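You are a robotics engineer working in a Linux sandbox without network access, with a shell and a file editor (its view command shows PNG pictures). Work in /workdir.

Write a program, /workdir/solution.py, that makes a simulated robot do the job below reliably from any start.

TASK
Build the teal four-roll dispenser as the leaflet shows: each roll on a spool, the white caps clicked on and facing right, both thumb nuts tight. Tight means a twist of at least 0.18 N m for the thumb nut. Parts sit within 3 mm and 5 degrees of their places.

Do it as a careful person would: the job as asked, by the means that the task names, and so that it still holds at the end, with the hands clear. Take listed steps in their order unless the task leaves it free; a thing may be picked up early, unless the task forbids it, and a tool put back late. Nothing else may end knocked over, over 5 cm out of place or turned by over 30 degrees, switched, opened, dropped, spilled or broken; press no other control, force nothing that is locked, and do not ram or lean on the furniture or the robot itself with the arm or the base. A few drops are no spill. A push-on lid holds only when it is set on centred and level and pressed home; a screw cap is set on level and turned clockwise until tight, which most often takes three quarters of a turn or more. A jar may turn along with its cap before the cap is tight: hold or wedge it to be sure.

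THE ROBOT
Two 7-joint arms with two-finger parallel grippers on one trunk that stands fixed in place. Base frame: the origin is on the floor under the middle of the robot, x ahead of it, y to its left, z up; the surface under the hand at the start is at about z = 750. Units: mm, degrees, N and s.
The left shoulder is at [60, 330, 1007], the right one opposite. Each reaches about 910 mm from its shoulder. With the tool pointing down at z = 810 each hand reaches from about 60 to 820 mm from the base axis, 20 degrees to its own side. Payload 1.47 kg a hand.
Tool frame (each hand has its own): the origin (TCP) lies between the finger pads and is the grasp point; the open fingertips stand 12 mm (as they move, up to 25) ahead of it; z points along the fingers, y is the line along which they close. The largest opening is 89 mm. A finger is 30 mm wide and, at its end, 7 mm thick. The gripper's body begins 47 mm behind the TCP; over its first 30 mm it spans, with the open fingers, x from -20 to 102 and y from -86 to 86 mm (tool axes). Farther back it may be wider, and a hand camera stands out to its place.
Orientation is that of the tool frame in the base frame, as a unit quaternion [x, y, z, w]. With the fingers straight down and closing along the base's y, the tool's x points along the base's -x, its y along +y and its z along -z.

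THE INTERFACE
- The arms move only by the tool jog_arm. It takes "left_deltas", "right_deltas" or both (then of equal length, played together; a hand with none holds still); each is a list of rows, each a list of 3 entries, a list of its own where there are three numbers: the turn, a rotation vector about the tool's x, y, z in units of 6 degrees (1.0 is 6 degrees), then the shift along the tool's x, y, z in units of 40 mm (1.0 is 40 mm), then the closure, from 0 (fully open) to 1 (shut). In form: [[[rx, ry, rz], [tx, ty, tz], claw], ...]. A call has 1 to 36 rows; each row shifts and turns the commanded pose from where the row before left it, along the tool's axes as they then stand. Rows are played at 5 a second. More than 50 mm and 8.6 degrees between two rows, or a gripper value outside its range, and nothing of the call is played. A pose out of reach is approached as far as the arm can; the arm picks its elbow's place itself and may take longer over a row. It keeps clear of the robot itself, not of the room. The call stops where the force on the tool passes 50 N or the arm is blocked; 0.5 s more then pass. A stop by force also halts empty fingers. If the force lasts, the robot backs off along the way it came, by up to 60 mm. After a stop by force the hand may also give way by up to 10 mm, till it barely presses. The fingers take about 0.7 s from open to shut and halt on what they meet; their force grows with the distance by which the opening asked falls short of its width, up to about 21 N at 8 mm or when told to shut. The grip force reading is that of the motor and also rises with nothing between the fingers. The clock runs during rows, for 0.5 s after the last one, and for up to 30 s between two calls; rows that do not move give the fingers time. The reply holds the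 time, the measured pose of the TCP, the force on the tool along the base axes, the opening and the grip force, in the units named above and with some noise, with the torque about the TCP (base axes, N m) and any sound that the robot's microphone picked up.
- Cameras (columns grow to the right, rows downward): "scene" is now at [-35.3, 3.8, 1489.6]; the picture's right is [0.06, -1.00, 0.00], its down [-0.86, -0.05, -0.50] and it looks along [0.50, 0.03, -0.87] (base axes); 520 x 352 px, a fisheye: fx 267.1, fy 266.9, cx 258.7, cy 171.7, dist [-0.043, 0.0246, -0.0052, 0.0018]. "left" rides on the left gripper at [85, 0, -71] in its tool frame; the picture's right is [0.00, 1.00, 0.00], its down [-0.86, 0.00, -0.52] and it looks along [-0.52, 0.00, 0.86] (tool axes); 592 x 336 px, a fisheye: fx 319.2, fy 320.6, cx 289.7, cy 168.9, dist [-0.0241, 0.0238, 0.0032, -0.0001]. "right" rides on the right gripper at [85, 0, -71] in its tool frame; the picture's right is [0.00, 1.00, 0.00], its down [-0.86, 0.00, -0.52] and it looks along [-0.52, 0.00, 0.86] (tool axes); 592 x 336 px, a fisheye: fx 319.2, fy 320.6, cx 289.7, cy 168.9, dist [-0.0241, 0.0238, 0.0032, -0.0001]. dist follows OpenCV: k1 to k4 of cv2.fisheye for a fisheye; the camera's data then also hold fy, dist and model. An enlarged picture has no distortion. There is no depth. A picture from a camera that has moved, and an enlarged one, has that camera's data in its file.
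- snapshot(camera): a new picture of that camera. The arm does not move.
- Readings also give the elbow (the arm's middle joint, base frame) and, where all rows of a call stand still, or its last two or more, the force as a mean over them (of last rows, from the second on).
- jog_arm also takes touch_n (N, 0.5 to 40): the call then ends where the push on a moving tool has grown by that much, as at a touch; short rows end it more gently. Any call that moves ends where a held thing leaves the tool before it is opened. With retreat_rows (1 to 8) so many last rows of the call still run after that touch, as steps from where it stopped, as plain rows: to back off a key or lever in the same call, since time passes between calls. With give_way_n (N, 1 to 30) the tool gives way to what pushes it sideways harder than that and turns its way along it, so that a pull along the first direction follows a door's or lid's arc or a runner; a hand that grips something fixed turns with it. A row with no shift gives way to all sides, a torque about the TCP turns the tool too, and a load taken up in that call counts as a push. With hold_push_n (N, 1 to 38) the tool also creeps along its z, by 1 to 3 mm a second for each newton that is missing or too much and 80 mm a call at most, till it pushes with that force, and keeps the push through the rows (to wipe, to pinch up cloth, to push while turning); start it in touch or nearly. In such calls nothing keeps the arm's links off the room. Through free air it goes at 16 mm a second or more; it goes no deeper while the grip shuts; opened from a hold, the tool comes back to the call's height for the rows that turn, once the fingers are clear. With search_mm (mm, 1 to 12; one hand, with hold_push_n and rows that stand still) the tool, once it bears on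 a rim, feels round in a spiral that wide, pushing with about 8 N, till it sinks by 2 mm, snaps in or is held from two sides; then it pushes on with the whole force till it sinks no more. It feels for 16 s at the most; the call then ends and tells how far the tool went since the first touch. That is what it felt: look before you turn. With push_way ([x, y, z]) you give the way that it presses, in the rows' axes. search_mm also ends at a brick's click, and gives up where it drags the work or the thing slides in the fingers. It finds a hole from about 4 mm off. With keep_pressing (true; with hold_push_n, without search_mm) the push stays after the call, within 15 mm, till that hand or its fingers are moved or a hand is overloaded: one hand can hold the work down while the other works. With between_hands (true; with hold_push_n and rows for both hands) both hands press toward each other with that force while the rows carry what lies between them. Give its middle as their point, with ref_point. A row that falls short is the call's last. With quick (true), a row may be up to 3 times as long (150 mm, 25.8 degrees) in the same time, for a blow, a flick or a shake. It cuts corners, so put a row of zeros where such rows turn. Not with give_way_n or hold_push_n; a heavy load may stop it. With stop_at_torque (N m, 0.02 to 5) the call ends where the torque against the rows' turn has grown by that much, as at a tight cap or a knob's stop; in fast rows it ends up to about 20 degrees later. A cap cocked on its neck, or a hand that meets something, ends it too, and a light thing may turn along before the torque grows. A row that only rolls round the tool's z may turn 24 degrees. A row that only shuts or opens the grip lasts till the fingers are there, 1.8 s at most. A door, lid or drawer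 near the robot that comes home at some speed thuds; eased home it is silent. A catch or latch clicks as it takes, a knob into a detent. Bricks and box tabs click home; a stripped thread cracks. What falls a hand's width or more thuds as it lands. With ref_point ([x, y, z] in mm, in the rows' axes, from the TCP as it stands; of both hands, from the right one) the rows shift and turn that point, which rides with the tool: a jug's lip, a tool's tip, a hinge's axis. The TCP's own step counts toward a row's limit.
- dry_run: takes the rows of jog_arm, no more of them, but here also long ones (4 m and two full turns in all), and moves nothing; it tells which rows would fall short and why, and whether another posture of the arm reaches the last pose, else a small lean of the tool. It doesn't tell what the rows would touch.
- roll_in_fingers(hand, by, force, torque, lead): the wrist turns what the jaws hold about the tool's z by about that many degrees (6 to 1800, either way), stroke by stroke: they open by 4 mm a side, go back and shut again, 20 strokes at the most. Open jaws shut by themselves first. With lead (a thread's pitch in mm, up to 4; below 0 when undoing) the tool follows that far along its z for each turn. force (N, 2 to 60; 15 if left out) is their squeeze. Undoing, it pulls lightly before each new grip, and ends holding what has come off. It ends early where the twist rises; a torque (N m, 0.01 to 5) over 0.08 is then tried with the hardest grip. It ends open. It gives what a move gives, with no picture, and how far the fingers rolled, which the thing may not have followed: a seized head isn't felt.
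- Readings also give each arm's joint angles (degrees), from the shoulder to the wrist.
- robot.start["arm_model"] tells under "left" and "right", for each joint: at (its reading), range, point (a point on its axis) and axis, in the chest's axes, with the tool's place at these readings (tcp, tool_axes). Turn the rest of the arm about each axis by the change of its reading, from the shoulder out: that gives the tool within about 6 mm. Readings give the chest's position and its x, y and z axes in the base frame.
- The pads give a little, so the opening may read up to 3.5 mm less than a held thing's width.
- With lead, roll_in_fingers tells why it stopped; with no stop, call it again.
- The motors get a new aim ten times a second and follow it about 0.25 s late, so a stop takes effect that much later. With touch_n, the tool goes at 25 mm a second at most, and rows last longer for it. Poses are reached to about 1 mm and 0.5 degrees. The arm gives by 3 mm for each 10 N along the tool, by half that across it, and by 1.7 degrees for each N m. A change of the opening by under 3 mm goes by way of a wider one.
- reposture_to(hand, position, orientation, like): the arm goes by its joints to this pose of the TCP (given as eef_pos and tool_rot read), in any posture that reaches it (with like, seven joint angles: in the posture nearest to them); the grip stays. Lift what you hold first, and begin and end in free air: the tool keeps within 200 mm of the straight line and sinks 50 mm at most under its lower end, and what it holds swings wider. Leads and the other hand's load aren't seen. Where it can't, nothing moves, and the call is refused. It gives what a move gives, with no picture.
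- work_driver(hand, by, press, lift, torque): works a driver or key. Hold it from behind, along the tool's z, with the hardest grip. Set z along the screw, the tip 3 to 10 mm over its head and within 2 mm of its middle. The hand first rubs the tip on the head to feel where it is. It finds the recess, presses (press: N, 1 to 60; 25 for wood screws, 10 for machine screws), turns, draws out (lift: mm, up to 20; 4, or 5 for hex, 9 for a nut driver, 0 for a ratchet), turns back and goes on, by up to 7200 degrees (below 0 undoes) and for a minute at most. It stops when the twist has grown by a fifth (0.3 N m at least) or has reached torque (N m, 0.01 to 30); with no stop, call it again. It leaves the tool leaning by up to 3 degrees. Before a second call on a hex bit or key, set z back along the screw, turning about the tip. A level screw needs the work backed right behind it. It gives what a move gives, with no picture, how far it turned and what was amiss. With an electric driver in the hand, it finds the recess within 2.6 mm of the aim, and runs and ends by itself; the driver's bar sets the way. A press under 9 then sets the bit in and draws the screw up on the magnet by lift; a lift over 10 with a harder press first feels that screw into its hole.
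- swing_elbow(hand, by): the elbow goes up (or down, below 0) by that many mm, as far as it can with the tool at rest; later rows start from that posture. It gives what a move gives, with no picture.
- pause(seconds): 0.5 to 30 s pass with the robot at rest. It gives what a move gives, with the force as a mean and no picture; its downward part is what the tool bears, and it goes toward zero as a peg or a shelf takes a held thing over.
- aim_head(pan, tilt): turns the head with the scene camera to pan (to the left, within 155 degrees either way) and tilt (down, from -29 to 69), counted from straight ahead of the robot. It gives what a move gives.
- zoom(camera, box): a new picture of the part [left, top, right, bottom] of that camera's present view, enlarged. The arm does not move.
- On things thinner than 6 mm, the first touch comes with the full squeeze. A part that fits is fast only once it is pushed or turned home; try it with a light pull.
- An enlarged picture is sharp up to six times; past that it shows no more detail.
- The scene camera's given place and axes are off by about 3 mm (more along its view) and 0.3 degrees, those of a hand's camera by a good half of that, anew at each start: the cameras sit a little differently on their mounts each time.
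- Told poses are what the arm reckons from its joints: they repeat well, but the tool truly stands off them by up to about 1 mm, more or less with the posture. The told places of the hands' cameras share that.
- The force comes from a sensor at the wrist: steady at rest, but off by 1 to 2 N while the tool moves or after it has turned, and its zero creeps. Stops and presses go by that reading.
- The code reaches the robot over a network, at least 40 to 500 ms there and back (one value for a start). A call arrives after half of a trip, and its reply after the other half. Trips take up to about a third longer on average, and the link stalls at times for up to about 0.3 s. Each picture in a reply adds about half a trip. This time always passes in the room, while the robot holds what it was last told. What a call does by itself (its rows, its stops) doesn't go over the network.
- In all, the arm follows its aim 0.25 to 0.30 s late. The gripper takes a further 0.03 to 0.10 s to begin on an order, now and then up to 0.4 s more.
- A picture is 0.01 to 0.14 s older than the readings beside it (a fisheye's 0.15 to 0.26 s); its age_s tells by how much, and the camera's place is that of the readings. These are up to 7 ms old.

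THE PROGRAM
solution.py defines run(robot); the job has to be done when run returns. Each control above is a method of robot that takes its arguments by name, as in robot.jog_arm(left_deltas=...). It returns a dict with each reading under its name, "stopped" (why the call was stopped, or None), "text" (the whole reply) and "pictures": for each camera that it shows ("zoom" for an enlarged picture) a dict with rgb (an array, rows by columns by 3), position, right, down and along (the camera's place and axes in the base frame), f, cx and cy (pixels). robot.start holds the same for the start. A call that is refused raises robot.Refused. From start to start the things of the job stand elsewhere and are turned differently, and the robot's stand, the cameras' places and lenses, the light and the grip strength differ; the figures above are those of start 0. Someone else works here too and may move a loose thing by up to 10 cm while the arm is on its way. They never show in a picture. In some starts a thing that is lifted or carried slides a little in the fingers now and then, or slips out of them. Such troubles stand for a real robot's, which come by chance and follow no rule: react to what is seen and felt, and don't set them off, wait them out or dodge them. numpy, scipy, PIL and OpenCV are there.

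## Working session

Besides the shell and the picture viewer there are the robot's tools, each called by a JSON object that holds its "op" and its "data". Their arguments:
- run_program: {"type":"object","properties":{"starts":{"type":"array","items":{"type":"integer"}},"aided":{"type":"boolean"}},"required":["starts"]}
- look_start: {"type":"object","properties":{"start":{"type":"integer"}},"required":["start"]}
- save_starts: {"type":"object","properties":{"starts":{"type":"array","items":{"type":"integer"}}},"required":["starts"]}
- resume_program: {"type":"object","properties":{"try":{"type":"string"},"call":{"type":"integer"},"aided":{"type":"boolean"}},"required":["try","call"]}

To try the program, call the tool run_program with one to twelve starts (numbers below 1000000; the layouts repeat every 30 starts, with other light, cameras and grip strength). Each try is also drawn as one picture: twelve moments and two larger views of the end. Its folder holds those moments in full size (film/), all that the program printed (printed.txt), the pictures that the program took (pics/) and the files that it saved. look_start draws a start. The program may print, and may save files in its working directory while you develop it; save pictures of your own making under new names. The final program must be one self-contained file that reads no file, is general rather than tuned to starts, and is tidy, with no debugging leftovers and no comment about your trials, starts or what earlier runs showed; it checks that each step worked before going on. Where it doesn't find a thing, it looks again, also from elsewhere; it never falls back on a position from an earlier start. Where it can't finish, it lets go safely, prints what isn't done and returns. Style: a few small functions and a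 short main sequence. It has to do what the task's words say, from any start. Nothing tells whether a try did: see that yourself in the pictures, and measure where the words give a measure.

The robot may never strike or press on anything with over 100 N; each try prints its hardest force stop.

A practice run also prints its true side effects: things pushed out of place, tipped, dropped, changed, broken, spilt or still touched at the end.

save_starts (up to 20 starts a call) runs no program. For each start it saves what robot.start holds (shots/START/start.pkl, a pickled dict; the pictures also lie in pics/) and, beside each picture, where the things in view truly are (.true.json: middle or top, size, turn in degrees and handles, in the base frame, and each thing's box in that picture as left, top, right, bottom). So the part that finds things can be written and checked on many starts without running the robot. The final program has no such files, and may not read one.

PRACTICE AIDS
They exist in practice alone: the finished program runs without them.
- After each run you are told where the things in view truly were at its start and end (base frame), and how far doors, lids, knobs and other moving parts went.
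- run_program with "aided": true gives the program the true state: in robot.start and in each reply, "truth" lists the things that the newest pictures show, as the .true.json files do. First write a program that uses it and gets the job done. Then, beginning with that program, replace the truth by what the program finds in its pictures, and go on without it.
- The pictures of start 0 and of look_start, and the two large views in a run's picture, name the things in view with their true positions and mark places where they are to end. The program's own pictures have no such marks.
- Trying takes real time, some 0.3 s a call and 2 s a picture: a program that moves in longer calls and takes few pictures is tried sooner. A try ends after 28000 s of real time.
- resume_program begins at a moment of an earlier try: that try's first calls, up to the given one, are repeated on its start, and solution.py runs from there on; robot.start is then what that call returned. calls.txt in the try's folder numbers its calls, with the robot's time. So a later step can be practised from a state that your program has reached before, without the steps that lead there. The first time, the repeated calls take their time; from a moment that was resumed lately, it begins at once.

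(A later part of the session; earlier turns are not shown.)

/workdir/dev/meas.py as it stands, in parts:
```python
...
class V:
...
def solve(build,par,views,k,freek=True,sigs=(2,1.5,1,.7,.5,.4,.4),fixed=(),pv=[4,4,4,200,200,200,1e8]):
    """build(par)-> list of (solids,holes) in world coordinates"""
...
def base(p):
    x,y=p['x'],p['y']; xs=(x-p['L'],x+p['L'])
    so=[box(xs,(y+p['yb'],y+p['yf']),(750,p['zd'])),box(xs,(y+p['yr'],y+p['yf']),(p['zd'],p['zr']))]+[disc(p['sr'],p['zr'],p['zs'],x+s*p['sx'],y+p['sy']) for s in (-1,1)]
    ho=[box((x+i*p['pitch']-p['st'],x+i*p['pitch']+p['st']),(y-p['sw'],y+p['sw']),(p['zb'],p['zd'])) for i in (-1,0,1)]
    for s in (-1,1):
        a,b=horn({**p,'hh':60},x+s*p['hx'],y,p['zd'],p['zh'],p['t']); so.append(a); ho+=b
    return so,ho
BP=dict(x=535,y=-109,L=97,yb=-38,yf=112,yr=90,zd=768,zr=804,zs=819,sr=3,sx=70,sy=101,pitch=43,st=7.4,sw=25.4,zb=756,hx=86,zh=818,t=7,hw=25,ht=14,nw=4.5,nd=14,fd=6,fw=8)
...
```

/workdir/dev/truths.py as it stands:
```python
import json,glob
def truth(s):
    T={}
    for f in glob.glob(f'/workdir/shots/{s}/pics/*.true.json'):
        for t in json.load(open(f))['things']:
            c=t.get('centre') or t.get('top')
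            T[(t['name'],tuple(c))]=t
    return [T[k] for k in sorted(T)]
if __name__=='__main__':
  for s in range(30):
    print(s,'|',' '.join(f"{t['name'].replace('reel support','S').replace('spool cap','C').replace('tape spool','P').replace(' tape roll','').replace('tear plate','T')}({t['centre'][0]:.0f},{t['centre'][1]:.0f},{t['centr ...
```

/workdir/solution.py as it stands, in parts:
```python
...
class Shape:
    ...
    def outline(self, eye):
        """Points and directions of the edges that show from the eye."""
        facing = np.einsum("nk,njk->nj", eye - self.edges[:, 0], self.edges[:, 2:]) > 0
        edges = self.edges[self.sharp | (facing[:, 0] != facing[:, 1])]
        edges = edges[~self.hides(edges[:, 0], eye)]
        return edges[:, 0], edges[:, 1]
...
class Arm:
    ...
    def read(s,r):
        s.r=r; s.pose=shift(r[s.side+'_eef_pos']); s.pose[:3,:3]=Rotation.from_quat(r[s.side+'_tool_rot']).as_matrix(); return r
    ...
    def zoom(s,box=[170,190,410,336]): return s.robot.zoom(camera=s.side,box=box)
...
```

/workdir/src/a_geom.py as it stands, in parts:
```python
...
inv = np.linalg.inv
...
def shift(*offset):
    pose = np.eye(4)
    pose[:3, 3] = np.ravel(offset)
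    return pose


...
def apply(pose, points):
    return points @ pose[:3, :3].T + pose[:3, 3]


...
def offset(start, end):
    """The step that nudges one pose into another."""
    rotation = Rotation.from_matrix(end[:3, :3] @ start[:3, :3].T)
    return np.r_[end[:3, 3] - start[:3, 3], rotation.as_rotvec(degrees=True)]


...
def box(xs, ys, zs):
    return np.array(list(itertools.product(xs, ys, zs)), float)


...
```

View /workdir/pics/m.png

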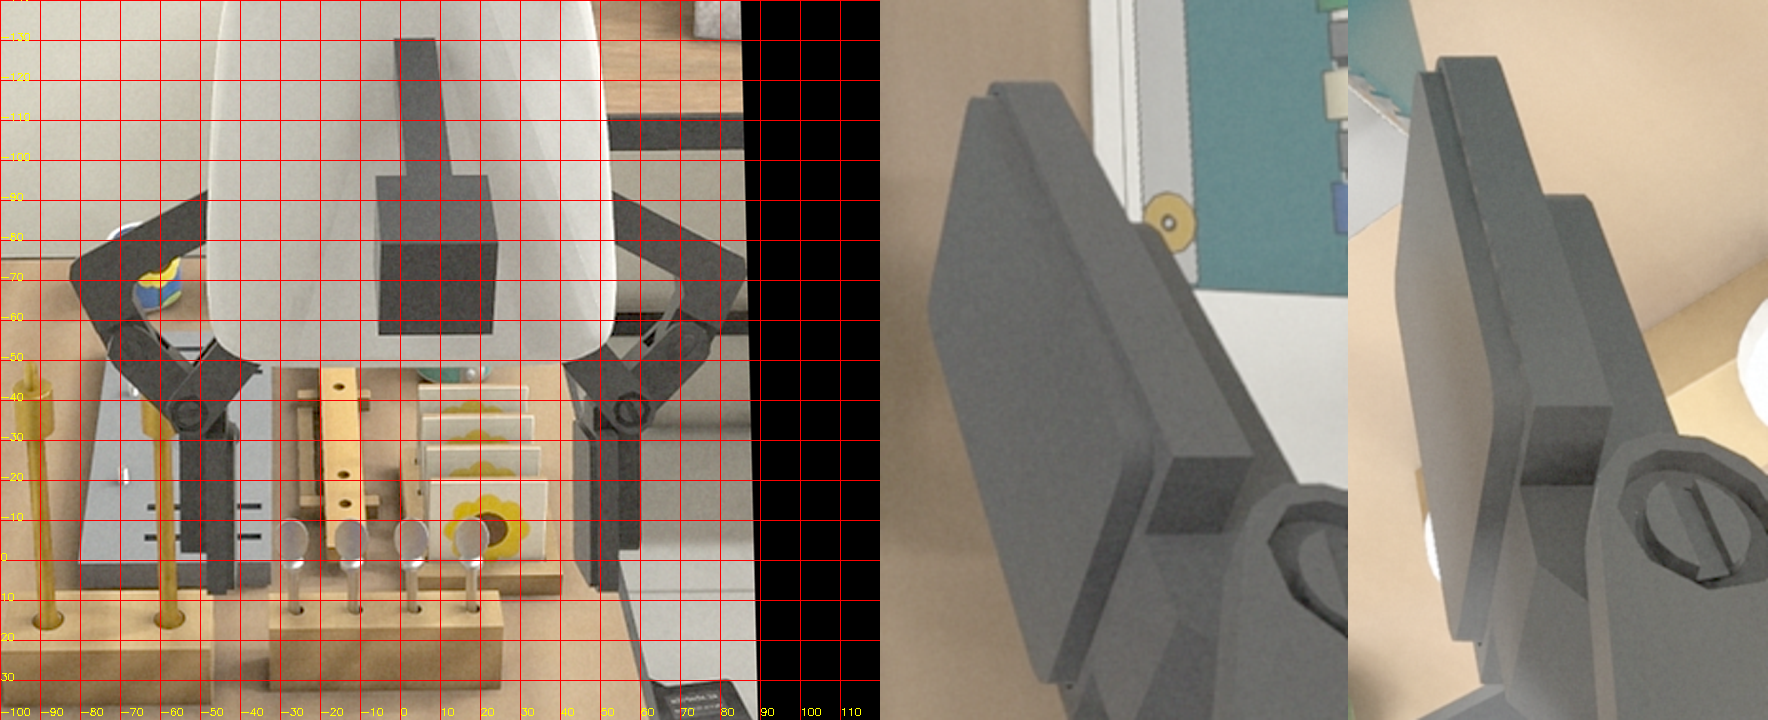

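```bash
cd /workdir/dev && cat > fing.py <<'EOF'
from meas import *
import pickle,glob
def tool(r,s):
    T=shift(r[s+'_eef_pos']); T[:3,:3]=Rotation.from_quat(r[s+'_tool_rot']).as_matrix(); return T
def cam(c):
    T=shift(c['position']); T[:3,:3]=Rotation.from_matrix(np.array([c['right'],c['down'],c['along']]).T).as_matrix(); return T
M=[]
for st in range(6):
    d=pickle.load(open(f'/workdir/shots/{st}/start.pkl','rb'))
    for s in ('left','right'):
        M.append(inv(tool(d,s))@cam(d['pictures'][s])); print(st,s,M[-1][:3,3],offset(M[0],M[-1])[3:],d['pictures'][s]['f'],d[s+'_grip_width'])
print(d['pictures']['left'].keys(),d['left_tool_rot'],d['pictures']['left']['right'],d['pictures']['left']['position'])
R='/workdir/runs/008_start0/pics/%03d_zoom.png'
BP.update(x=535,y=-109,L=96.8,yb=-38.2,yf=111.4,yr=88.6,zd=770,zr=805,zs=819,sr=2.9,sy=100,nd=15.5,fd=7.5,nw=4.8,fw=7.9,zh=817.7)
k,ims=solve(lambda p:[base(p)],BP,[V(R%n) for n in (3,6,8,11,20,29)],np.array([0,2.,1,0,0,0,0]),sigs=(3,2,1.5,1,.7,.5,.4,.4),freek=[.01]*6+[1e9],fixed=('zd','zr'))
out=[]
for f,w in (('019_start0/pics/157',68),('016_start0/pics/082',37.4),('016_start0/pics/094',45)):
    v=V(f'/workdir/runs/{f}_zoom.png'); v.told=M[0]
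    def build(p):
        so=[]
        for s in (-1,1):
            y=p['y']+s*p['h']; t=p['tip']
            so+=[box((-15,15),(y,y+s*2),(t-39,t-p['pt'])),box((-16,16),(y+s*2,y+s*p['t1']),(t-p['l'],t)),box((-8,8),(y+s*p['t1'],y+s*p['t2']),(t-36,t-p['rb']))]
        return [([apply(shift(p['x'],0,0),a) for a in so],[])]
    P=dict(x=0,y=0,h=w/2,tip=np.sqrt(55**2-(w/2-9)**2)-30,pt=1,t1=7,l=40,t2=13,rb=9); print(w,P['tip'])
    out+=solve(build,P,[v],k,freek=False,pv=[1e9]*7,sigs=(1.5,1,1,.7,.5,.3,.3))[1]
Image.fromarray(np.hstack(out)).resize((1998,666),Image.LANCZOS).save('/workdir/pics/m.png')
EOF
python3 fing.py
```

```text
0 left [ 84.6   -0.53 -70.2 ] [0. 0. 0.] 319.2 88.9
0 right [ 84.9  -0.6 -69.9] [ 0.07 -0.07 -0.06] 319.2 88.9
1 left [ 84.8  -0.4 -70.5] [ 0.04 -0.11 -0.01] 319.2 88.7
1 right [ 84.84   0.27 -70.23] [ 0.04 -0.14  0.03] 319.2 88.7
2 left [ 85.5   0.3 -70.1] [ 0.03 -0.09 -0.07] 319.2 88.8
2 right [ 85.3   0.  -70. ] [ 0.01 -0.11 -0.08] 319.2 88.8
3 left [ 84.3  -0.4 -70.3] [-0.12  0.05  0.02] 319.2 88.8
3 right [ 84.6   -0.27 -69.9 ] [-0.06 -0.03  0.01] 319.2 88.8
4 left [ 85.7   0.1 -70. ] [ 0.02 -0.13  0.01] 319.2 88.8
4 right [ 85.6   -0.16 -70.3 ] [ 0.04 -0.14  0.03] 319.2 88.8
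5 left [ 85.9  -0.5 -69.9] [0.01 0.04 0.06] 319.2 88.8
5 right [ 85.3  -0.5 -70.3] [0.02 0.06 0.  ] 319.2 88.8
dict_keys(['position', 'right', 'down', 'along', 'f', 'cx', 'cy', 'fy', 'dist', 'model', 'age_s', 'rgb']) [0.0, 1.0, 0.0, 0.0] [ 0.  1. -0.] [ 330.1  203.1 1092.2]
n 7475 med 0.153 k [ 0.32  1.02  2.73 -0.14 -0.12  0.22 -0.  ] sd [0.1  0.09 0.21 0.02 0.02 0.01 0.  ]
[[-0.35  0.17 -0.55 -0.02 -0.02  0.04 -0.  ]
 [-0.35  0.16  0.31 -0.01 -0.02 -0.07  0.  ]
 [ 0.57  0.3   0.44  0.    0.01  0.03  0.  ]
 [-0.16 -0.44  0.01  0.02 -0.01 -0.02  0.  ]
 [ 0.19 -0.13 -0.19  0.03  0.03  0.03 -0.  ]
 [ 0.1  -0.05 -0.02 -0.02  0.02 -0.02 -0.  ]]
x=535.89(0.08), y=-108.60(0.09), L=96.38(0.06), yb=-38.04(0.03), yf=110.92(0.08), yr=88.35(0.06), zs=818.26(0.07), sr=2.97(0.02), sx=69.77(0.06), sy=99.62(0.08), pitch=42.81(0.03), st=7.38(0.01), sw=25.25(0.03), zb=755.97(0.10), hx=85.67(0.06), zh=817.55(0.04), t=6.84(0.01), hw=24.64(0.04), ht=13.99(0.03), nw=4.90(0.04), nd=15.77(0.10), fd=7.77(0.28), fw=7.83(0.04)
68 18.98979485566356
n 392 med 0.123 k [ 0.32  1.02  2.73 -0.14 -0.12  0.22 -0.  ] sd [0. 0. 0. 0. 0. 0. 0.]
[[ 0. -0. -0.  0.  0. -0.  0.]]
x=-1.29(0.35), y=-0.49(0.02), h=34.53(0.16), tip=20.62(0.23), pt=1.20(0.24), t1=8.24(0.13), l=38.74(0.19), t2=13.90(0.09), rb=11.96(1.34)
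37.4 24.137879529955732
n 440 med 0.084 k [ 0.32  1.02  2.73 -0.14 -0.12  0.22 -0.  ] sd [0. 0. 0. 0. 0. 0. 0.]
[[ 0. -0. -0.  0.  0. -0. -0.]]
x=-4.41(0.36), y=-0.48(0.02), h=19.61(0.10), tip=27.86(0.31), pt=-0.13(0.32), t1=7.53(0.07), l=39.61(0.14), t2=14.62(0.09), rb=10.48(0.25)
45 23.317445550213677
n 440 med 0.106 k [ 0.32  1.02  2.73 -0.14 -0.12  0.22 -0.  ] sd [0. 0. 0. 0. 0. 0. 0.]
[[ 0.  0.  0.  0. -0. -0. -0.]]
x=-4.16(0.38), y=-0.51(0.02), h=23.27(0.12), tip=26.97(0.30), pt=-0.02(0.33), t1=7.48(0.08), l=39.89(0.15), t2=14.54(0.09), rb=10.79(0.26)
```

View /workdir/pics/m.png

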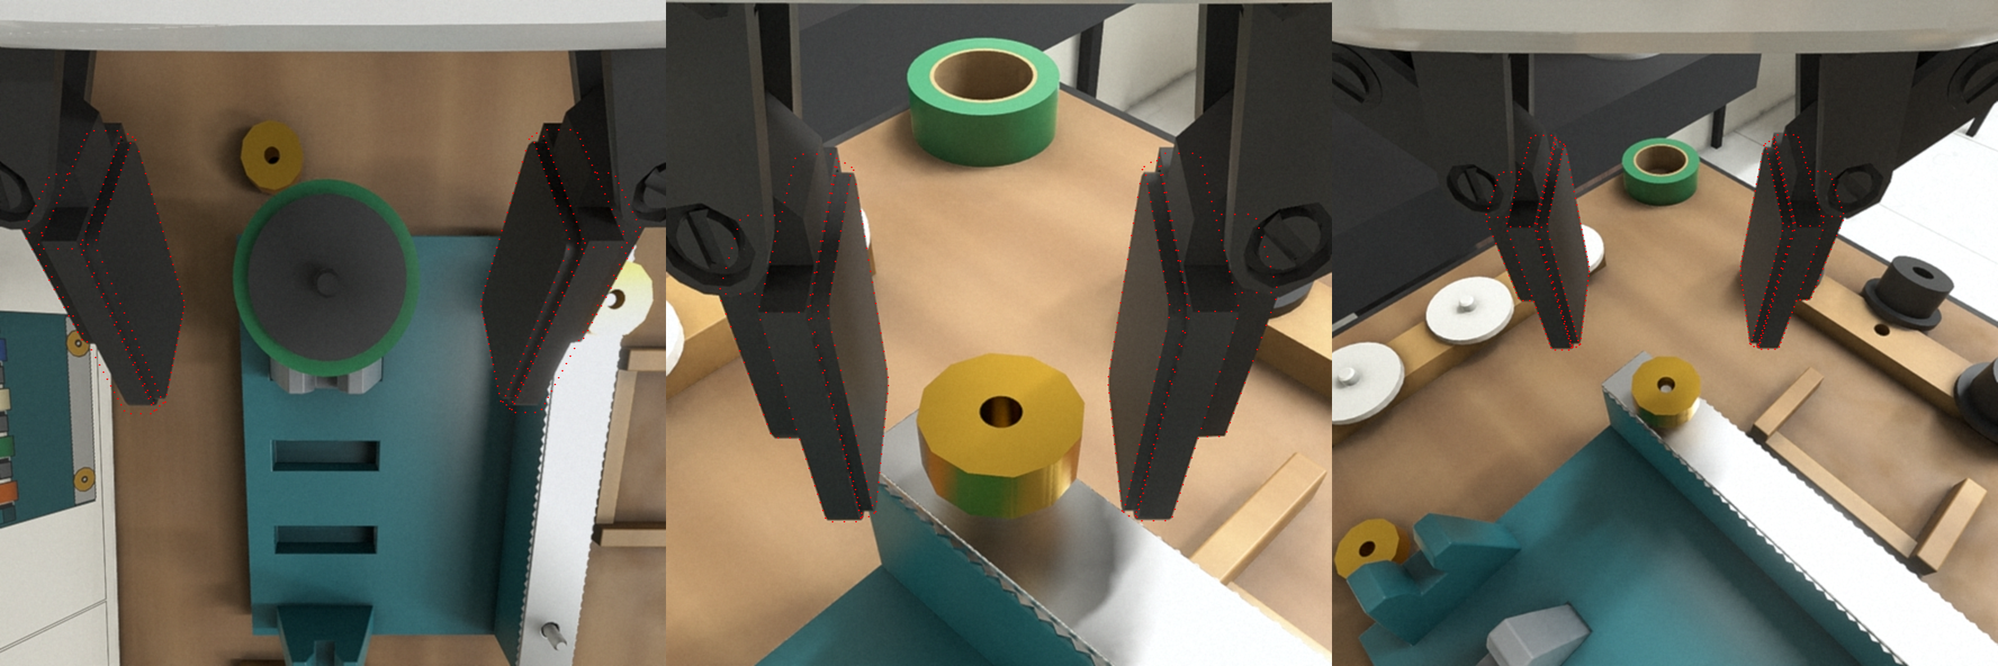

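```bash
cd /workdir && cat > src/a_geom.py <<'EOF'
"""Builds the four-roll tape dispenser.

The head camera finds the kit by matching models of its parts to the picture. A hand camera looks again
before each grasp, lines the held part up with its seat and checks it there. Units: mm, degrees, N.
"""
import itertools
from dataclasses import dataclass, field, replace

import cv2
import numpy as np
from scipy.spatial import ConvexHull
from scipy.spatial.transform import Rotation

TABLE = 750.0
X, Y, Z = np.eye(3)
inv, norm = np.linalg.inv, np.linalg.norm


class Trouble(Exception):
    """A step did not work."""


# ---------------------------------------------------------------- poses (4 x 4)

def shift(*position):
    pose = np.eye(4)
    pose[:3, 3] = np.ravel(position)
    return pose


def turn(rotvec):
    pose = np.eye(4)
    pose[:3, :3] = cv2.Rodrigues(np.radians(rotvec))[0]
    return pose


def raised(pose, height):
    return shift(height * Z) @ pose


def apply(pose, points):
    return points @ pose[:3, :3].T + pose[:3, 3]


def nudged(pose, step):
    """The pose shifted by step[:3] and turned about its own origin by step[3:]."""
    return shift(pose[:3, 3] + step[:3]) @ turn(step[3:]) @ shift(-pose[:3, 3]) @ pose


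def offset(start, end):
    """The step that nudges one pose into another."""
    rotation = Rotation.from_matrix(end[:3, :3] @ start[:3, :3].T)
    return np.r_[end[:3, 3] - start[:3, 3], rotation.as_rotvec(degrees=True)]


def near(one, other, distance, angle):
    step = offset(one, other)
    return norm(step[:3]) < distance and norm(step[3:]) < angle


def unit(vectors):
    return vectors / (norm(vectors, axis=-1, keepdims=True) + 1e-9)


# ---------------------------------------------------------------- shapes

def box(xs, ys, zs):
    """All points with these coordinates: the corners of a box, or a grid."""
    return np.stack(np.meshgrid(xs, ys, zs, indexing="ij"), -1).reshape(-1, 3).astype(float)


def disc(radius, low, high, x=0, y=0):
    angles = np.linspace(0, 2 * np.pi, 48 if radius > 15 else 24, endpoint=False)
    return np.array([[x + radius * np.cos(a), y + radius * np.sin(a), z] for a in angles for z in (low, high)])


def hull_edges(hull, spacing):
    """Samples along the edges of a convex hull: point, direction and the two face normals."""
    rows = []
    for face, corner in itertools.product(range(len(hull.simplices)), range(3)):
        other = hull.neighbors[face, corner]
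        normals = hull.equations[[face, other], :3]
        if other > face and normals[0] @ normals[1] < 0.9999:
            a, b = hull.points[np.delete(hull.simplices[face], corner)]
            count = max(1, round(norm(b - a) / spacing))
            rows += [[a + (b - a) * (k + 0.5) / count, unit(b - a), *normals] for k in range(count)]
    return np.array(rows)


def within(hulls, points):
    inside = np.zeros(points.shape[:-1], bool)
    for planes in hulls:
        inside |= (points @ planes[:, :3].T + planes[:, 3]).max(-1) < 0
    return inside


class Shape:
    """Convex solids less convex holes."""

    def __init__(self, solids, holes=(), spacing=2.0):
        hulls = [ConvexHull(corners) for corners in (*solids, *holes)]
        planes = [np.unique(hull.equations.round(5), axis=0) for hull in hulls]
        self.solids, self.holes = planes[:len(solids)], planes[len(solids):]
        corners = np.vstack(solids)
        self.radius = norm(corners, axis=1).max()

        edges = np.vstack([hull_edges(hull, spacing) for hull in hulls])
        point, along, normal = edges[:, None, 0], edges[:, None, 1], edges[:, None, 2]
        angle = np.radians(np.arange(5, 360, 10))[:, None]
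        filled = self.contains(point + 0.2 * (np.cos(angle) * normal + np.sin(angle) * np.cross(along, normal)))
        outside = filled.any(1) & ~filled.all(1)
        self.edges, self.sharp = edges[outside], abs(filled[outside].mean(1) - 0.5) > 0.09

        spans = zip(corners.min(0) + 0.5, corners.max(0) - 0.5)
        grid = box(*(np.linspace(low, high, 2 + int((high - low) / spacing / 3)) for low, high in spans))
        self.inside = grid[self.contains(grid)]
        cloud = np.vstack([self.edges[self.sharp, 0], self.edges[:, 0], self.inside])
        self.cloud = cloud[np.unique(cloud // (2 * spacing), axis=0, return_index=True)[1]]

    def contains(self, points):
        return within(self.solids, points) & ~within(self.holes, points)

    def hides(self, points, eye):
        """Which of the points the shape hides from the eye."""
        hidden = np.zeros(len(points), bool)
        close = np.flatnonzero(norm(np.cross(points, unit(eye - points)), axis=1) < self.radius)
        points = points[close]
        for planes in self.solids:
            height = points @ planes[:, :3].T + planes[:, 3] + 0.1
            rate = (eye - points) @ planes[:, :3].T + 1e-9
            enter = np.where(rate < 0, -height / rate, 0).max(1).clip(0)
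            leave = np.where(rate > 0, -height / rate, 1).min(1).clip(None, 1)
            hit = leave > enter
            share = np.linspace(enter[hit], leave[hit], 9)[1:-1, :, None]
            hidden[close[hit]] |= ~within(self.holes, points[hit] + share * (eye - points[hit])).all(0)
        return hidden

    def outline(self, eye):
        """Points and directions of the creases and of the silhouette."""
        facing = np.einsum("nk,njk->nj", eye - self.edges[:, 0], self.edges[:, 2:]) > 0
        return self.edges[self.sharp | (facing[:, 0] != facing[:, 1]), :2]


EOF
cat > src/b_kit.py <<'EOF'
# ---------------------------------------------------------------- the kit

def fingertip(opening):
    """How far the fingertips stand ahead of the TCP."""
    return np.sqrt(55 ** 2 - (opening / 2 - 9) ** 2) - 30


@dataclass
class Grip:
    pose: np.ndarray  # of the tool, in the part's frame
    width: float
    cost: float


def grips(width, height, lowest, pitches, along=0, facing=0, cost=0):
    """Grips across a part at a height, the fingers pitched and reaching down to the lowest height."""
    found = []
    for pitch in pitches:
        aside = 8 * np.clip(pitch / 15, -1, 1)
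        slope = np.radians(abs(pitch))
        overlap = np.clip((height - lowest - (16 - abs(aside)) * np.sin(slope)) / np.cos(slope), 1.5, 18)
        pose = turn(facing * Z) @ shift(along, 0, height) @ turn(180 * X) @ turn(pitch * Y)
        found.append(Grip(pose @ shift(aside, 0, overlap - fingertip(width)), width, cost + abs(pitch) / 8))
    return found


@dataclass(eq=False)
class Kind:
    name: str
    shape: Shape
    colour: tuple  # logs of red and blue over green, and of green over the picture's median
    spins: tuple = (0, 180)  # turns about its z that leave it the same
    rests: tuple = ((0 * Y, 0),)  # how it may lie: tilt, and height of its lowest point
    grips: tuple = ()
    entry: float = 0  # how deep it goes into its seat
    drop: float = 0  # how far short of its seat it may be let go


def horn(x, foot, shoulder, top):
    """The solid and the notch of a support for the reels."""
    xs = (x - 6.95, x + 6.95)
    solid = np.vstack([box(xs, (-24.9, 24.9), np.unique([foot, shoulder])), box(xs, (-14, 14), top)])
    funnel = np.vstack([box(xs, (-4.8, 4.8), top - 7.5), box(xs, (-7.9, 7.9), top)])
    return [solid], [funnel, box(xs, (-4.8, 4.8), (top - 15.5, top))]


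def base_shape():
    solids = [box((-96.8, 96.8), (-38.2, 111.4), (0, 20)), box((-96.8, 96.8), (88.6, 111.4), (20, 55))]
    solids += [disc(2.9, 55, 69, x, 100) for x in (-70, 70)]
    holes = [box((x - 7.4, x + 7.4), (-25.35, 25.35), (6, 20)) for x in (-43, 0, 43)]
    for solid, notch in (horn(x, 20, 20, 67.8) for x in (-86, 86)):
        solids, holes = solids + solid, holes + notch
    return Shape(solids, holes, 3)


def rack_shape(height, radius):
    return Shape([box((-125, 125), (-14, 14), (0, height))], [disc(radius, 4, height, x) for x in RACK_HOLES], 3)


ROUND = tuple(range(0, 360, 15))
RACK_HOLES = (-105, -35, 35, 105)
WOOD = (0.3, -0.55, 0.2)
BASE = Kind("base", base_shape(), (-0.9, 0.05, 0), spins=(0,))
LEAFLET = Kind("leaflet", Shape([box((-200, 200), (-150, 150), (-1, 1))], spacing=6), (0, -0.05, 0.7),
               spins=(0,), rests=((60 * X, 0),))
SPOOL_RACK = Kind("spool rack", rack_shape(12, 4.5), WOOD)
CAP_RACK = Kind("cap rack", rack_shape(15, 6.6), WOOD)
SUPPORT_RACK = Kind("support rack", Shape([box((-60, 60), (-35, 35), (0, 11.8))],
                                          [box((x - 7.9, x + 7.9), (-26.3, 26.3), (4, 11.8)) for x in (-42, 0, 42)],
                                          3), WOOD)
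PLATE_STAND = Kind("plate stand", Shape([box((x - 5, x + 5), (-25, 25), (0, 12)) for x in (-45, 45)]
                                        + [box((-40, 40), (-25, -15), (0, 4))], spacing=3), WOOD, spins=(0,))
SUPPORT = Kind("support", Shape(*horn(0, -31, -17, 31)), (0, 0.05, 0.1),
               rests=((0 * Y, 4), (90 * Y, 0), (103 * X, 0)), entry=14, drop=5,
               grips=grips(14, 14, -3, (-30, -15, 0, 15, 30), facing=90))
PLATE = Kind("tear plate", Shape([box((-95, 95), (-12, 12), (-2, 2))], [disc(3.85, -2, 2, x) for x in (-70, 70)]),
             (0, 0, 0.4), rests=((0 * Y, 12),), entry=14, drop=9,
             grips=[grip for x in (0, -12, 12, -24, 24) for grip in grips(24, 0, -7, (0,), x, cost=abs(x) / 6)])
NUT = Kind("thumb nut", Shape([disc(12.8, -5, 5), disc(7, -10, -5)], [disc(3.05, -10, 5)], 1.5), (0.3, -1.4, 0.1),
           ROUND, ((0 * Y, 0), (90 * Y, 0), (180 * Y, 0)), grips(24.5, 0, -5, (0, 20, 40)), entry=4, drop=2)
SPOOL = Kind("spool", Shape([disc(4, -20, -14), disc(24, -14, -10), disc(18.2, -10, 9.4)], [disc(6.15, -1, 9.4)]),
             (0, 0, -0.6), ROUND, ((0 * Y, 6), (19 * Y, 0), (107 * Y, 0), (180 * Y, 0)),
             grips(36.4, 1, -7, (-30, -15, 0, 15, 30, 45)), entry=6, drop=2.5)
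CAP = Kind("cap", Shape([disc(6, -11, -2), disc(24, -2, 2), disc(4, 2, 8)]), (0, 0, 0.7),
           ROUND, ((0 * Y, 6), (21 * Y, 0), (166 * Y, 0)), grips(48, 0, -4, (-15, 0, 15)), entry=9, drop=6)
ROLL = Shape([disc(29, -9.5, 9.5)], [disc(18.7, -9.5, 9.5)])
COLOURS = {"orange": (0.7, -1.0, -0.1), "green": (-0.9, -0.5, 0.1), "cream": (0.05, -0.3, 0.6), "blue": (-0.6, 0.7, -0.2)}
ROLLS = [Kind(f"{name} roll", ROLL, colour, ROUND, ((0 * Y, 0), (90 * Y, 0)),
              grips(58, 1, -6.5, (-30, -15, 0, 15, 30, 40, 50, 60)), entry=19.4, drop=8)
         for name, colour in COLOURS.items()]


@dataclass(eq=False)
class Thing:
    kind: Kind
    pose: np.ndarray
    fittings: list = field(default_factory=list)  # the things mounted on it, posed in its frame

    def at(self, pose):
        return replace(self, pose=pose)

    def pieces(self):
        yield self.kind.shape, self.pose
        for fitting in self.fittings:
            yield from fitting.at(self.pose @ fitting.pose).pieces()

    def cloud(self):
        return np.vstack([apply(pose, shape.cloud) for shape, pose in self.pieces()])

    def outline(self, eye, others=()):
        """Points and directions of the edges that show from the eye."""
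        edges = np.vstack([shape.outline(apply(inv(pose), eye)) @ pose[:3, :3].T + [pose[:3, 3], 0 * Z]
                           for shape, pose in self.pieces()])
        return edges[visible(edges[:, 0], eye, [self, *others])].swapaxes(0, 1)


def visible(points, eye, things):
    shown = np.ones(len(points), bool)
    for shape, pose in (piece for thing in things for piece in thing.pieces()):
        back = inv(pose)
        shown[shown] = ~shape.hides(apply(back, points[shown]), apply(back, eye))
    return shown


EOF
cat > dev/common.py <<'EOF'
import sys,json,glob,time,pickle
sys.path.insert(0,'/workdir/dev')
exec(compile(''.join(open(f).read() for f in sorted(glob.glob('/workdir/src/*.py'))),'/workdir/solution.py','exec'))
from PIL import Image
from truths import truth
np.set_printoptions(precision=2,suppress=True,linewidth=170)
def load(f):
    c=json.load(open(f[:-3]+'json')); c['rgb']=np.array(Image.open(f).convert('RGB')); return c
STARTS=(0,2,8,9,12,14,17,20,22,25,28,29)
def survey_pics(s): return [load(f) for f in sorted(glob.glob(f'/workdir/runs/011_start{s}/pics/*zoom.png'))]
def overlay(rgb,view,things,others=(),scale=2,col=(255,0,0)):
    im=cv2.resize(rgb,None,fx=scale,fy=scale,interpolation=cv2.INTER_CUBIC)
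    for t in things:
        for u in view.pixels(t.outline(view.eye,[o for o in (*things,*others) if o is not t])[0]):
            if abs(u).max()<3000: cv2.circle(im,tuple(((u+.5)*scale*16-8).astype(int).tolist()),12,col,-1,cv2.LINE_AA,4)
    return im
def sheet(ims,cols,width=1900,out='/workdir/pics/m.png'):
    s=width//cols; ims=[cv2.resize(i,(s,s),interpolation=cv2.INTER_AREA) for i in ims]; ims+=[ims[0]*0]*(-len(ims)%cols)
    Image.fromarray(np.vstack([np.hstack(ims[i:i+cols]) for i in range(0,len(ims),cols)])).save(out)
EOF
cat > dev/col.py <<'EOF'
from common import *
D={}
for s in STARTS:
  for vi,p in enumerate(survey_pics(s)[1:]):
    R=np.array([p['right'],p['down'],p['along']]); L=np.log(cv2.GaussianBlur(p['rgb'].astype(np.float32)+4,(0,0),1)); med=np.median(L.reshape(-1,3),0)
    D.setdefault(('median',vi),[]).append([med[0]-med[1],med[2]-med[1],med[1]])
    y0=max(t['centre'][1] for t in truth(s) if t['name']=='tape spool' and t['centre'][2]==771)-133
    items=[(t['name'],t['centre'],{'reel support':SUPPORT,'tape spool':SPOOL,'spool cap':CAP,'tear plate':PLATE}.get(t['name'],ROLLS[0]).shape.inside*(.3 if 'plate' in t['name'] else .95)) for t in truth(s)]+[('base',(535,-109+y0,750),BASE.shape.inside),('rack',(535,133+y0,761),box((-2,2),(-10,0,10),0))]
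    for n,c,P in items:
        q=(P+c-np.array(p['position']))@R.T; u=(q[:,:2]/q[:,2:]*p['f']+[p['cx'],p['cy']]).round().astype(int)
        if u.min()<0 or u.max()>=len(L): continue
        v=L[u[:,1],u[:,0]]; D.setdefault((n,vi),[]).extend(np.c_[v[:,0]-v[:,1],v[:,2]-v[:,1],v[:,1]-med[1]])
for k in sorted(D): print(k,*np.percentile(D[k],[12,50,88],axis=0).T)
EOF
cd dev && python3 col.py && python3 - <<'EOF'
from common import *
from scipy.optimize import least_squares
# leaflet corners picked from the wide zooms (900 px scale)
C={0:[(537,502),(489,250),(627,81),(746,333)],28:[(607,511),(532,263),(679,87),(834,336)]}
def res(v):
    out=[]
    for i,s in enumerate(C):
        p=survey_pics(s)[0]; R=np.array([p['right'],p['down'],p['along']])
        T=shift(v[3+3*i],v[4+3*i],751)@turn(Z*v[5+3*i])@turn(X*v[2])
        P=apply(T,np.array([[v[0]/2,0,0],[-v[0]/2,0,0],[-v[0]/2,v[1],0],[v[0]/2,v[1],0]]))
        q=(P-p['position'])@R.T; out+=list(((q[:,:2]/q[:,2:]*p['f']+[p['cx'],p['cy']])-np.array(C[s])*520/900).ravel())
    return out
r=least_squares(res,[400,300,60,570,-200,180,570,-200,180]); print(r.x,r.fun)
EOF
```

```text
('base', 0) [-0.73 -0.61 -0.33] [-0.06  0.04  0.08] [-0.81 -0.09  0.1 ]
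('base', 1) [-0.67 -0.58 -0.43] [0.   0.05 0.1 ] [-0.53 -0.02  0.13]
('blue tape roll', 0) [-0.44 -0.14  0.23] [-0.35  0.31  0.49] [-1.08 -0.35 -0.02]
('blue tape roll', 1) [-0.55 -0.31  0.19] [-0.29  0.43  0.54] [-0.74 -0.12  0.09]
('cream tape roll', 0) [0.04 0.12 0.25] [-0.42 -0.25 -0.16] [-0.75  0.13  0.75]
('cream tape roll', 1) [0.03 0.07 0.22] [-0.38 -0.19 -0.14] [-0.53  0.67  0.76]
('green tape roll', 0) [-0.67 -0.38  0.25] [-0.54 -0.36 -0.29] [-1.1   0.06  0.17]
('green tape roll', 1) [-0.81 -0.52  0.17] [-0.47 -0.39 -0.31] [-0.65  0.15  0.21]
('median', 0) [0.14 0.19 0.23] [-0.28 -0.26 -0.21] [4.44 4.54 4.68]
('median', 1) [0.15 0.18 0.2 ] [-0.25 -0.21 -0.18] [4.42 4.5  4.61]
('orange tape roll', 0) [0.24 0.49 0.62] [-1.11 -0.76 -0.36] [-1.08 -0.2   0.08]
('orange tape roll', 1) [0.27 0.53 0.59] [-0.99 -0.78 -0.41] [-0.42  0.02  0.15]
('rack', 0) [0.01 0.18 0.25] [-0.43 -0.31 -0.02] [-0.34  0.03  0.31]
('rack', 1) [0.15 0.17 0.21] [-0.3  -0.26 -0.21] [0.3  0.37 0.42]
('reel support', 0) [-0.04  0.02  0.1 ] [-0.13 -0.05  0.01] [-0.67 -0.44  0.22]
('reel support', 1) [-0.03  0.05  0.14] [-0.18 -0.07  0.03] [-0.66 -0.42  0.32]
('spool cap', 0) [-0.03  0.02  0.05] [-0.09 -0.05 -0.01] [0.28 0.62 0.68]
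('spool cap', 1) [-0.03  0.    0.03] [-0.06 -0.03  0.  ] [0.51 0.66 0.73]
('tape spool', 0) [-0.04  0.03  0.15] [-0.19 -0.04  0.02] [-1.57 -0.82 -0.33]
('tape spool', 1) [-0.05 -0.01  0.05] [-0.07 -0.    0.05] [-1.39 -0.29 -0.05]
('tear plate', 0) [-0.03  0.01  0.04] [-0.07 -0.05 -0.01] [0.21 0.29 0.44]
('tear plate', 1) [-0.04 -0.    0.02] [-0.04  0.    0.03] [0.4  0.96 1.03]
[ 429.02  302.98   59.38  634.57 -219.28  176.05  613.97 -285.38  178.12] [ 0.14 -0.25 -0.05  1.76  0.4   0.42 -0.37 -0.88  0.06  0.23 -0.24 -1.74 -0.2  -0.39  0.25  0.87]
```

```bash
cd /workdir && python3 - <<'EOF'
import re
s=open('src/b_kit.py').read()
for a,b in (("WOOD = (0.3, -0.55, 0.2)","WOOD = (0.2, -0.42, 0.2)"),("(-0.9, 0.05, 0)","(-0.6, 0.05, -0.1)"),("box((-200, 200), (-150, 150), (-1, 1))","box((-214, 214), (-152, 152), (-1, 1))"),
 ("(0, 0.05, 0.1)","(0, -0.03, -0.1)"),("(0, 0, 0.4)","(0, -0.03, 0.5)"),("(0.3, -1.4, 0.1)","(0.25, -1.1, 0)"),("(0, 0, -0.6)","(0, -0.02, -0.8)"),("(0, 0, 0.7)","(0, -0.03, 0.7)"),
 ('{"orange": (0.7, -1.0, -0.1), "green": (-0.9, -0.5, 0.1), "cream": (0.05, -0.3, 0.6), "blue": (-0.6, 0.7, -0.2)}','{"orange": (0.55, -0.9, -0.1), "green": (-0.6, -0.37, 0), "cream": (0.06, -0.2, 0.6), "blue": (-0.4, 0.5, -0.2)}')):
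    assert a in s,a; s=s.replace(a,b)
open('src/b_kit.py','w').write(s)
EOF
cat > src/c_vision.py <<'EOF'
# ---------------------------------------------------------------- seeing

LEVEL = (20, 20, 0.6, 0.1, 0.1, 20)  # how far a pose may be off: along x, y, z and about them
LOOSE = (20, 20, 3, 6, 6, 20)
SURE = 0.3  # the least score of a thing that is there


def camera_pose(picture):
    pose = shift(picture["position"])
    pose[:3, :3] = Rotation.from_matrix(np.array([picture[axis] for axis in ("right", "down", "along")]).T).as_matrix()
    return pose


def thinned(rows, count):
    return rows[np.random.default_rng(0).permutation(len(rows))[:count]]


class View:
    """An enlarged picture, and the means to match things to it."""

    def __init__(self, picture, correction):
        self.pose = camera_pose(picture) @ correction
        self.eye = self.pose[:3, 3]
        self.focal, self.centre = picture["f"], (picture["cx"], picture["cy"])
        self.light = cv2.GaussianBlur(16 * np.sqrt(picture["rgb"].astype(np.float32) + 4), (0, 0), 0.8)
        self.grain = self.edge_field(0.5)

    def pixels(self, points):
        local = apply(inv(self.pose), points)
        return (local[..., :2] / local[..., 2:].clip(1) * self.focal + self.centre).astype(np.float32)

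    def pixel_size(self, thing):
        return abs(apply(inv(self.pose), thing.pose[:3, 3])[2]) / self.focal

    def sample(self, image, points):
        return cv2.remap(image, self.pixels(points), None, cv2.INTER_LINEAR)

    def shows(self, points):
        return (abs(self.pixels(points) - len(self.light) / 2) < len(self.light) / 2 - 5).all(-1)

    def outline(self, thing, others):
        points, directions = thing.outline(self.eye, others)
        return points[self.shows(points)], directions[self.shows(points)]

    def edge_field(self, blur):
        """For each pixel the doubled angle of its edge, as a vector that is up to 1 long."""
        light = cv2.GaussianBlur(self.light, (0, 0), blur)
        dx, dy = (cv2.Sobel(light, -1, *order) / 8 for order in ((1, 0), (0, 1)))
        strength = (dx * dx + dy * dy).sum(2, keepdims=True) + 5 / (1 + blur ** 2)
        return np.dstack([(dy * dy - dx * dx).sum(2), (-2 * dx * dy).sum(2)]) / strength

    def tint(self, kind):
        """For each pixel how like the kind's colour it is, from 0 to 1."""
        red, green, blue = cv2.split(2 * np.log(self.light))
        redness, blueness, brightness = kind.colour
        hue = np.hypot(red - green - redness, blue - green - blueness) / (0.12 + 0.2 * np.hypot(redness, blueness))
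        return np.exp(-hue ** 2 / 2 - (green - np.median(green) - brightness) ** 4).astype(np.float32)

    def scores(self, thing, others, edges, tint, shifts):
        """How well outline and colour agree with the picture, for each shift of the thing."""
        points, directions = (thinned(rows, 120 if len(shifts) > 1 else 600) for rows in self.outline(thing, others))
        inside = apply(thing.pose, thinned(thing.kind.shape.inside, 50))
        inside = inside[visible(inside, self.eye, others) & self.shows(inside)]
        if len(points) < 20 or len(inside) < 3:
            return np.zeros(len(shifts))
        u, v = unit(self.pixels(points + directions) - self.pixels(points)).T
        along = np.einsum("snk,nk->s", self.sample(edges, points + shifts[:, None]), np.c_[u * u - v * v, 2 * u * v])
        return along / len(points) * np.sqrt((1.5 * self.sample(tint, inside + shifts[:, None]).mean(1)).clip(0, 1))

    def score(self, thing, others):
        return self.scores(thing, others, self.grain, self.tint(thing.kind), np.zeros((1, 3)))[0]

    def nearest_edges(self, points, directions, reach):
        """For points of an outline: the way across it, how far that way the picture has an edge, and its weight."""
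        across = unit(np.cross(points - self.eye, directions))
        size = apply(inv(self.pose), points)[:, 2, None] / self.focal
        steps = np.arange(-int(2.5 * reach) - 3, int(2.5 * reach) + 4)
        line = points[:, None] + (across * size)[:, None] * steps[:, None]
        profile = sum(self.sample(self.light, line + k * (directions * size)[:, None]) for k in (-1.5, 0, 1.5)) / 3
        slope = norm(profile[:, 2:] - profile[:, :-2], axis=2) * self.shows(line[:, 1:-1])
        before, peak, after = slope[:, :-2], slope[:, 1:-1], slope[:, 2:]
        place = steps[2:-2] + (before - after) / 2 / np.minimum(before - 2 * peak + after, -1e-6)
        peak = np.where((peak >= before) & (peak > after) & (peak > 3), peak, 0)
        best = np.arange(len(points)), (peak.clip(0, 30) * np.exp(-(place / reach) ** 2 / 2)).argmax(1)
        weight = peak[best].clip(0, 20) / 20 / (1 + (place[best] / reach / 0.6) ** 2) / (3 * size[:, 0]) ** 2
        return across, place[best] * size[:, 0], weight

    def fit(self, thing, others, spread, axes=np.eye(3)):
        """The thing, moved so that its outline lies on the picture's edges. The spread is along the given axes."""
        prior = np.kron(np.eye(2), axes) / spread
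        prior, start = prior @ prior.T, thing.pose
        for reach in np.geomspace(np.clip(2 / self.pixel_size(thing), 3, 8), 1.5, 3):
            edges = self.outline(thing, others)
            if len(edges[0]) < 20:
                break
            back = inv(thing.pose)
            for _ in range(4):
                moved = thing.pose @ back
                points = apply(moved, edges[0])
                across, distance, weight = self.nearest_edges(points, edges[1] @ moved[:3, :3].T, reach)
                slopes = np.c_[across, np.radians(np.cross(points - thing.pose[:3, 3], across))]
                step = np.linalg.solve(slopes.T * weight @ slopes + prior,
                                       slopes.T @ (weight * distance) - prior @ offset(start, thing.pose))
                thing = thing.at(nudged(thing.pose, step))
        return thing

    def search(self, guesses, others, shifts, spacing, spread, axes=np.eye(3)):
        """The best match, and its score, among guesses at a thing's pose with all the shifts tried."""
        size = self.pixel_size(guesses[0])
        edges, tint = self.edge_field(0.5 * spacing / size), self.tint(guesses[0].kind)
        tinted = cv2.blur(tint, (1 + int(guesses[0].kind.shape.radius / size),) * 2)
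        shifts = shifts[np.argsort(-self.sample(tinted, guesses[0].pose[:3, 3] + shifts[:, None])[:, 0])[:6000]]
        scores = np.array([self.scores(guess, (), edges, tint, shifts) for guess in guesses])
        found = [self.fit(guesses[k].at(shift(shifts[scores[k].argmax()]) @ guesses[k].pose), others, spread, axes)
                 for k in np.argsort(-scores.max(1))[:5]]
        return max(((self.score(thing, others), thing) for thing in found), key=lambda pair: pair[0])


EOF
```

```text
(no output)
```

```bash
cd /workdir && cat > dev/ed.py <<'EOF'
def edit(f,*pairs):
    f='/workdir/'+f; s=open(f).read()
    for a,b in zip(pairs[::2],pairs[1::2]):
        if isinstance(a,tuple):
            i=s.index(a[0]); j=s.index(a[1],i+1) if a[1] else len(s); s=s[:i]+b+s[j:]
        else:
            assert s.count(a)==1,(s.count(a),a); s=s.replace(a,b)
    open(f,'w').write(s)
EOF
cd dev && python3 - <<'EOF'
from ed import edit
edit('src/b_kit.py',"yield self.kind.shape, self.pose","yield self.kind, self.pose",
"apply(pose, shape.cloud) for shape, pose","apply(pose, kind.shape.cloud) for kind, pose",
"""[shape.outline(apply(inv(pose), eye)) @ pose[:3, :3].T + [pose[:3, 3], 0 * Z]
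                           for shape, pose""","""[kind.shape.outline(apply(inv(pose), eye)) @ pose[:3, :3].T + [pose[:3, 3], 0 * Z]
                           for kind, pose""",
"for shape, pose in (piece","for kind, pose in (piece","~shape.hides","~kind.shape.hides",
"    def outline(self, eye, others=()):",'''    def resting(self, x, y):
        """The ways in which the thing may lie at a place."""
        ways = []
        for tilt, height in self.kind.rests:
            lying = shift(x, y, TABLE + height - self.at(turn(tilt)).cloud()[:, 2].min()) @ turn(tilt)
            round_ = self.kind.spins == ROUND
            span = 360 if norm(tilt) % 180 else 360 / len(self.kind.spins)
            ways += [self.at(nudged(lying, np.r_[0 * Z, yaw * Z])) for yaw in np.arange(0, span, 24 if round_ else 6)]
        return ways

    def outline(self, eye, others=()):''')
edit('src/c_vision.py',
"""        local = apply(inv(self.pose), points)
        return (local[..., :2] / local[..., 2:].clip(1) * self.focal + self.centre).astype(np.float32)
""","""        flat = points.astype(np.float32).reshape(1, -1, 3)
        return cv2.perspectiveTransform(flat, self.projection).reshape(*points.shape[:-1], 2)
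""",
"""        self.focal, self.centre = picture["f"], (picture["cx"], picture["cy"])
""","""        self.focal = f = picture["f"]
        self.projection = np.array([[f, 0, picture["cx"]], [0, f, picture["cy"]], Z]) @ inv(self.pose)[:3]
""",
"""        return points[self.shows(points)], directions[self.shows(points)]
""","""        shown = self.shows(points) if len(points) else []
        return points[shown], directions[shown]
""",
("        size = self.pixel_size(guesses[0])","        scores = np.array"),'''        kind, size = guesses[0].kind, self.pixel_size(guesses[0])
        edges, tint = self.edge_field(0.5 * spacing / size), self.tint(kind)
        for other, pose in (piece for thing in others for piece in thing.pieces()):
            if other.colour[:2] == kind.colour[:2] and self.shows(pose[:3, 3]):
                cv2.fillConvexPoly(tint, cv2.convexHull(self.pixels(apply(pose, other.shape.cloud))).astype(int), 0)
        inner, outer = (cv2.blur(tint, (int(width / size),) * 2) for width in (45, 110))
        likely = self.sample(inner - 0.8 * outer, guesses[0].pose[:3, 3] + shifts[:, None])[:, 0]
        shifts = shifts[np.argsort(-likely)[:4000]]
''',
"""        return cv2.remap(image, self.pixels(points), None, cv2.INTER_LINEAR)
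""","""        blocks = np.array_split(self.pixels(points), 1 + len(points) // 30000)
        return np.concatenate([cv2.remap(image, block, None, cv2.INTER_LINEAR) for block in blocks])
""")
edit('src/b_kit.py',"(0, -0.05, 0.7)","(0, -0.03, 0.7)","(0, -0.02, -0.8)","(0, -0.03, -0.8)")
EOF
cat > sv.py <<'EOF'
from common import *
def find(view,kind,others,centre,radius=420):
    spacing=max(3,kind.shape.radius/20); span=np.arange(-radius,radius,spacing); shifts=box(span,span,0); shifts=shifts[norm(shifts,axis=1)<radius]
    return view.search(Thing(kind,np.eye(4)).resting(*centre[:2]),others,shifts,spacing,LOOSE if kind.grips else LEVEL)
N={'support':'reel support','spool':'tape spool','cap':'spool cap'}
ims=[]
for s in map(int,sys.argv[1:]):
    t0=time.time(); pw,pk,_=survey_pics(s); W,K=View(pw,np.eye(4)),View(pk,np.eye(4)); things=[]; out=[]
    for kind in (BASE,LEAFLET,*ROLLS,PLATE,*[CAP]*4,*[SPOOL]*4,*[SUPPORT]*3,NUT,NUT,SPOOL_RACK,CAP_RACK,SUPPORT_RACK,PLATE_STAND):
        sc,t=find(W if kind in (BASE,LEAFLET) else K,kind,things,things[0].pose[:3,3] if things else (550,-50)); things.append(t)
        T=[x for x in truth(s) if x['name']==N.get(kind.name,kind.name.replace(' roll',' tape roll'))]
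        c=apply(t.pose,(kind.shape.cloud.min(0)+kind.shape.cloud.max(0))/2)
        if T:
            x=min(T,key=lambda x:norm(c-x['centre'])); e='%.0f/%.0f'%(norm(c-x['centre']),np.degrees(np.arccos(t.pose[2,2]))-x['tilt'])
        else: e='(%.0f,%.0f)'%tuple(t.pose[:2,3])
        out.append('%s %.2f %s'%(kind.name[:3],sc,e))
    print(s,'%.0fs'%(time.time()-t0),' | '.join(out)); ims+=[overlay(pk['rgb'],K,things)]
sheet(ims,min(3,len(ims)) if len(ims)!=4 else 2)
EOF
python3 sv.py 0 28 9 25
```

```text
0 47s bas 0.63 (546,-103) | lea 0.97 (628,-296) | ora 0.80 16/1 | gre 0.91 11/2 | cre 0.87 18/2 | blu 0.76 17/1 | tea 0.88 12/5 | cap 0.92 10/-4 | cap 0.85 14/169 | cap 0.84 14/169 | cap 0.85 15/170 | spo 0.70 13/2 | spo 0.69 17/5 | spo 0.68 19/4 | spo 0.72 12/-1 | sup 0.60 16/2 | sup 0.61 21/104 | sup 0.51 351/91 | thu 0.89 (417,-127) | thu 0.85 (393,8) | spo 0.49 (283,-10) | cap 0.32 (641,193) | sup 0.18 (815,-178) | pla 0.38 (596,-171)
28 40s bas 0.62 (538,-114) | lea 0.90 (611,-363) | ora 0.78 7/0 | gre 0.91 5/1 | cre 0.84 8/1 | blu 0.73 7/0 | tea 0.89 6/-1 | cap 0.87 6/149 | cap 0.86 10/169 | cap 0.84 9/172 | cap 0.85 9/172 | spo 0.71 9/3 | spo 0.70 6/0 | spo 0.67 6/0 | spo 0.50 164/16 | sup 0.52 6/4 | sup 0.57 7/1 | sup 0.47 173/105 | thu 0.87 (421,-195) | thu 0.87 (401,0) | spo 0.47 (277,-23) | cap 0.54 (325,-67) | sup 0.18 (788,-71) | pla 0.35 (493,-185)
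9 45s bas 0.71 (539,-214) | lea 0.97 (624,-406) | ora 0.76 7/1 | gre 0.75 9/6 | cre 0.86 6/1 | blu 0.75 6/0 | tea 0.85 6/1 | cap 0.92 8/-5 | cap 0.86 11/172 | cap 0.85 11/169 | cap 0.85 12/170 | spo 0.85 6/-1 | spo 0.73 10/5 | spo 0.74 9/5 | spo 0.60 11/1 | sup 0.78 319/105 | sup 0.54 7/1 | sup 0.38 18/103 | thu 0.89 (398,-194) | thu 0.84 (412,-49) | spo 0.35 (604,82) | cap 0.49 (277,-110) | sup 0.18 (684,-287) | pla 0.34 (749,-21)
25 38s bas 0.64 (538,-110) | lea 0.89 (626,-308) | ora 0.79 3/1 | gre 0.89 3/1 | cre 0.87 1/1 | blu 0.75 3/0 | tea 0.88 3/1 | cap 0.93 4/-6 | cap 0.85 9/170 | cap 0.84 6/173 | cap 0.83 8/171 | spo 0.66 7/6 | spo 0.68 7/6 | spo 0.66 7/5 | spo 0.63 2/1 | sup 0.56 2/1 | sup 0.54 340/91 | sup 0.51 1/4 | thu 0.87 (382,-20) | thu 0.86 (388,-68) | spo 0.31 (843,-2) | cap 0.50 (276,26) | sup 0.16 (700,-52) | pla 0.39 (537,36)
```

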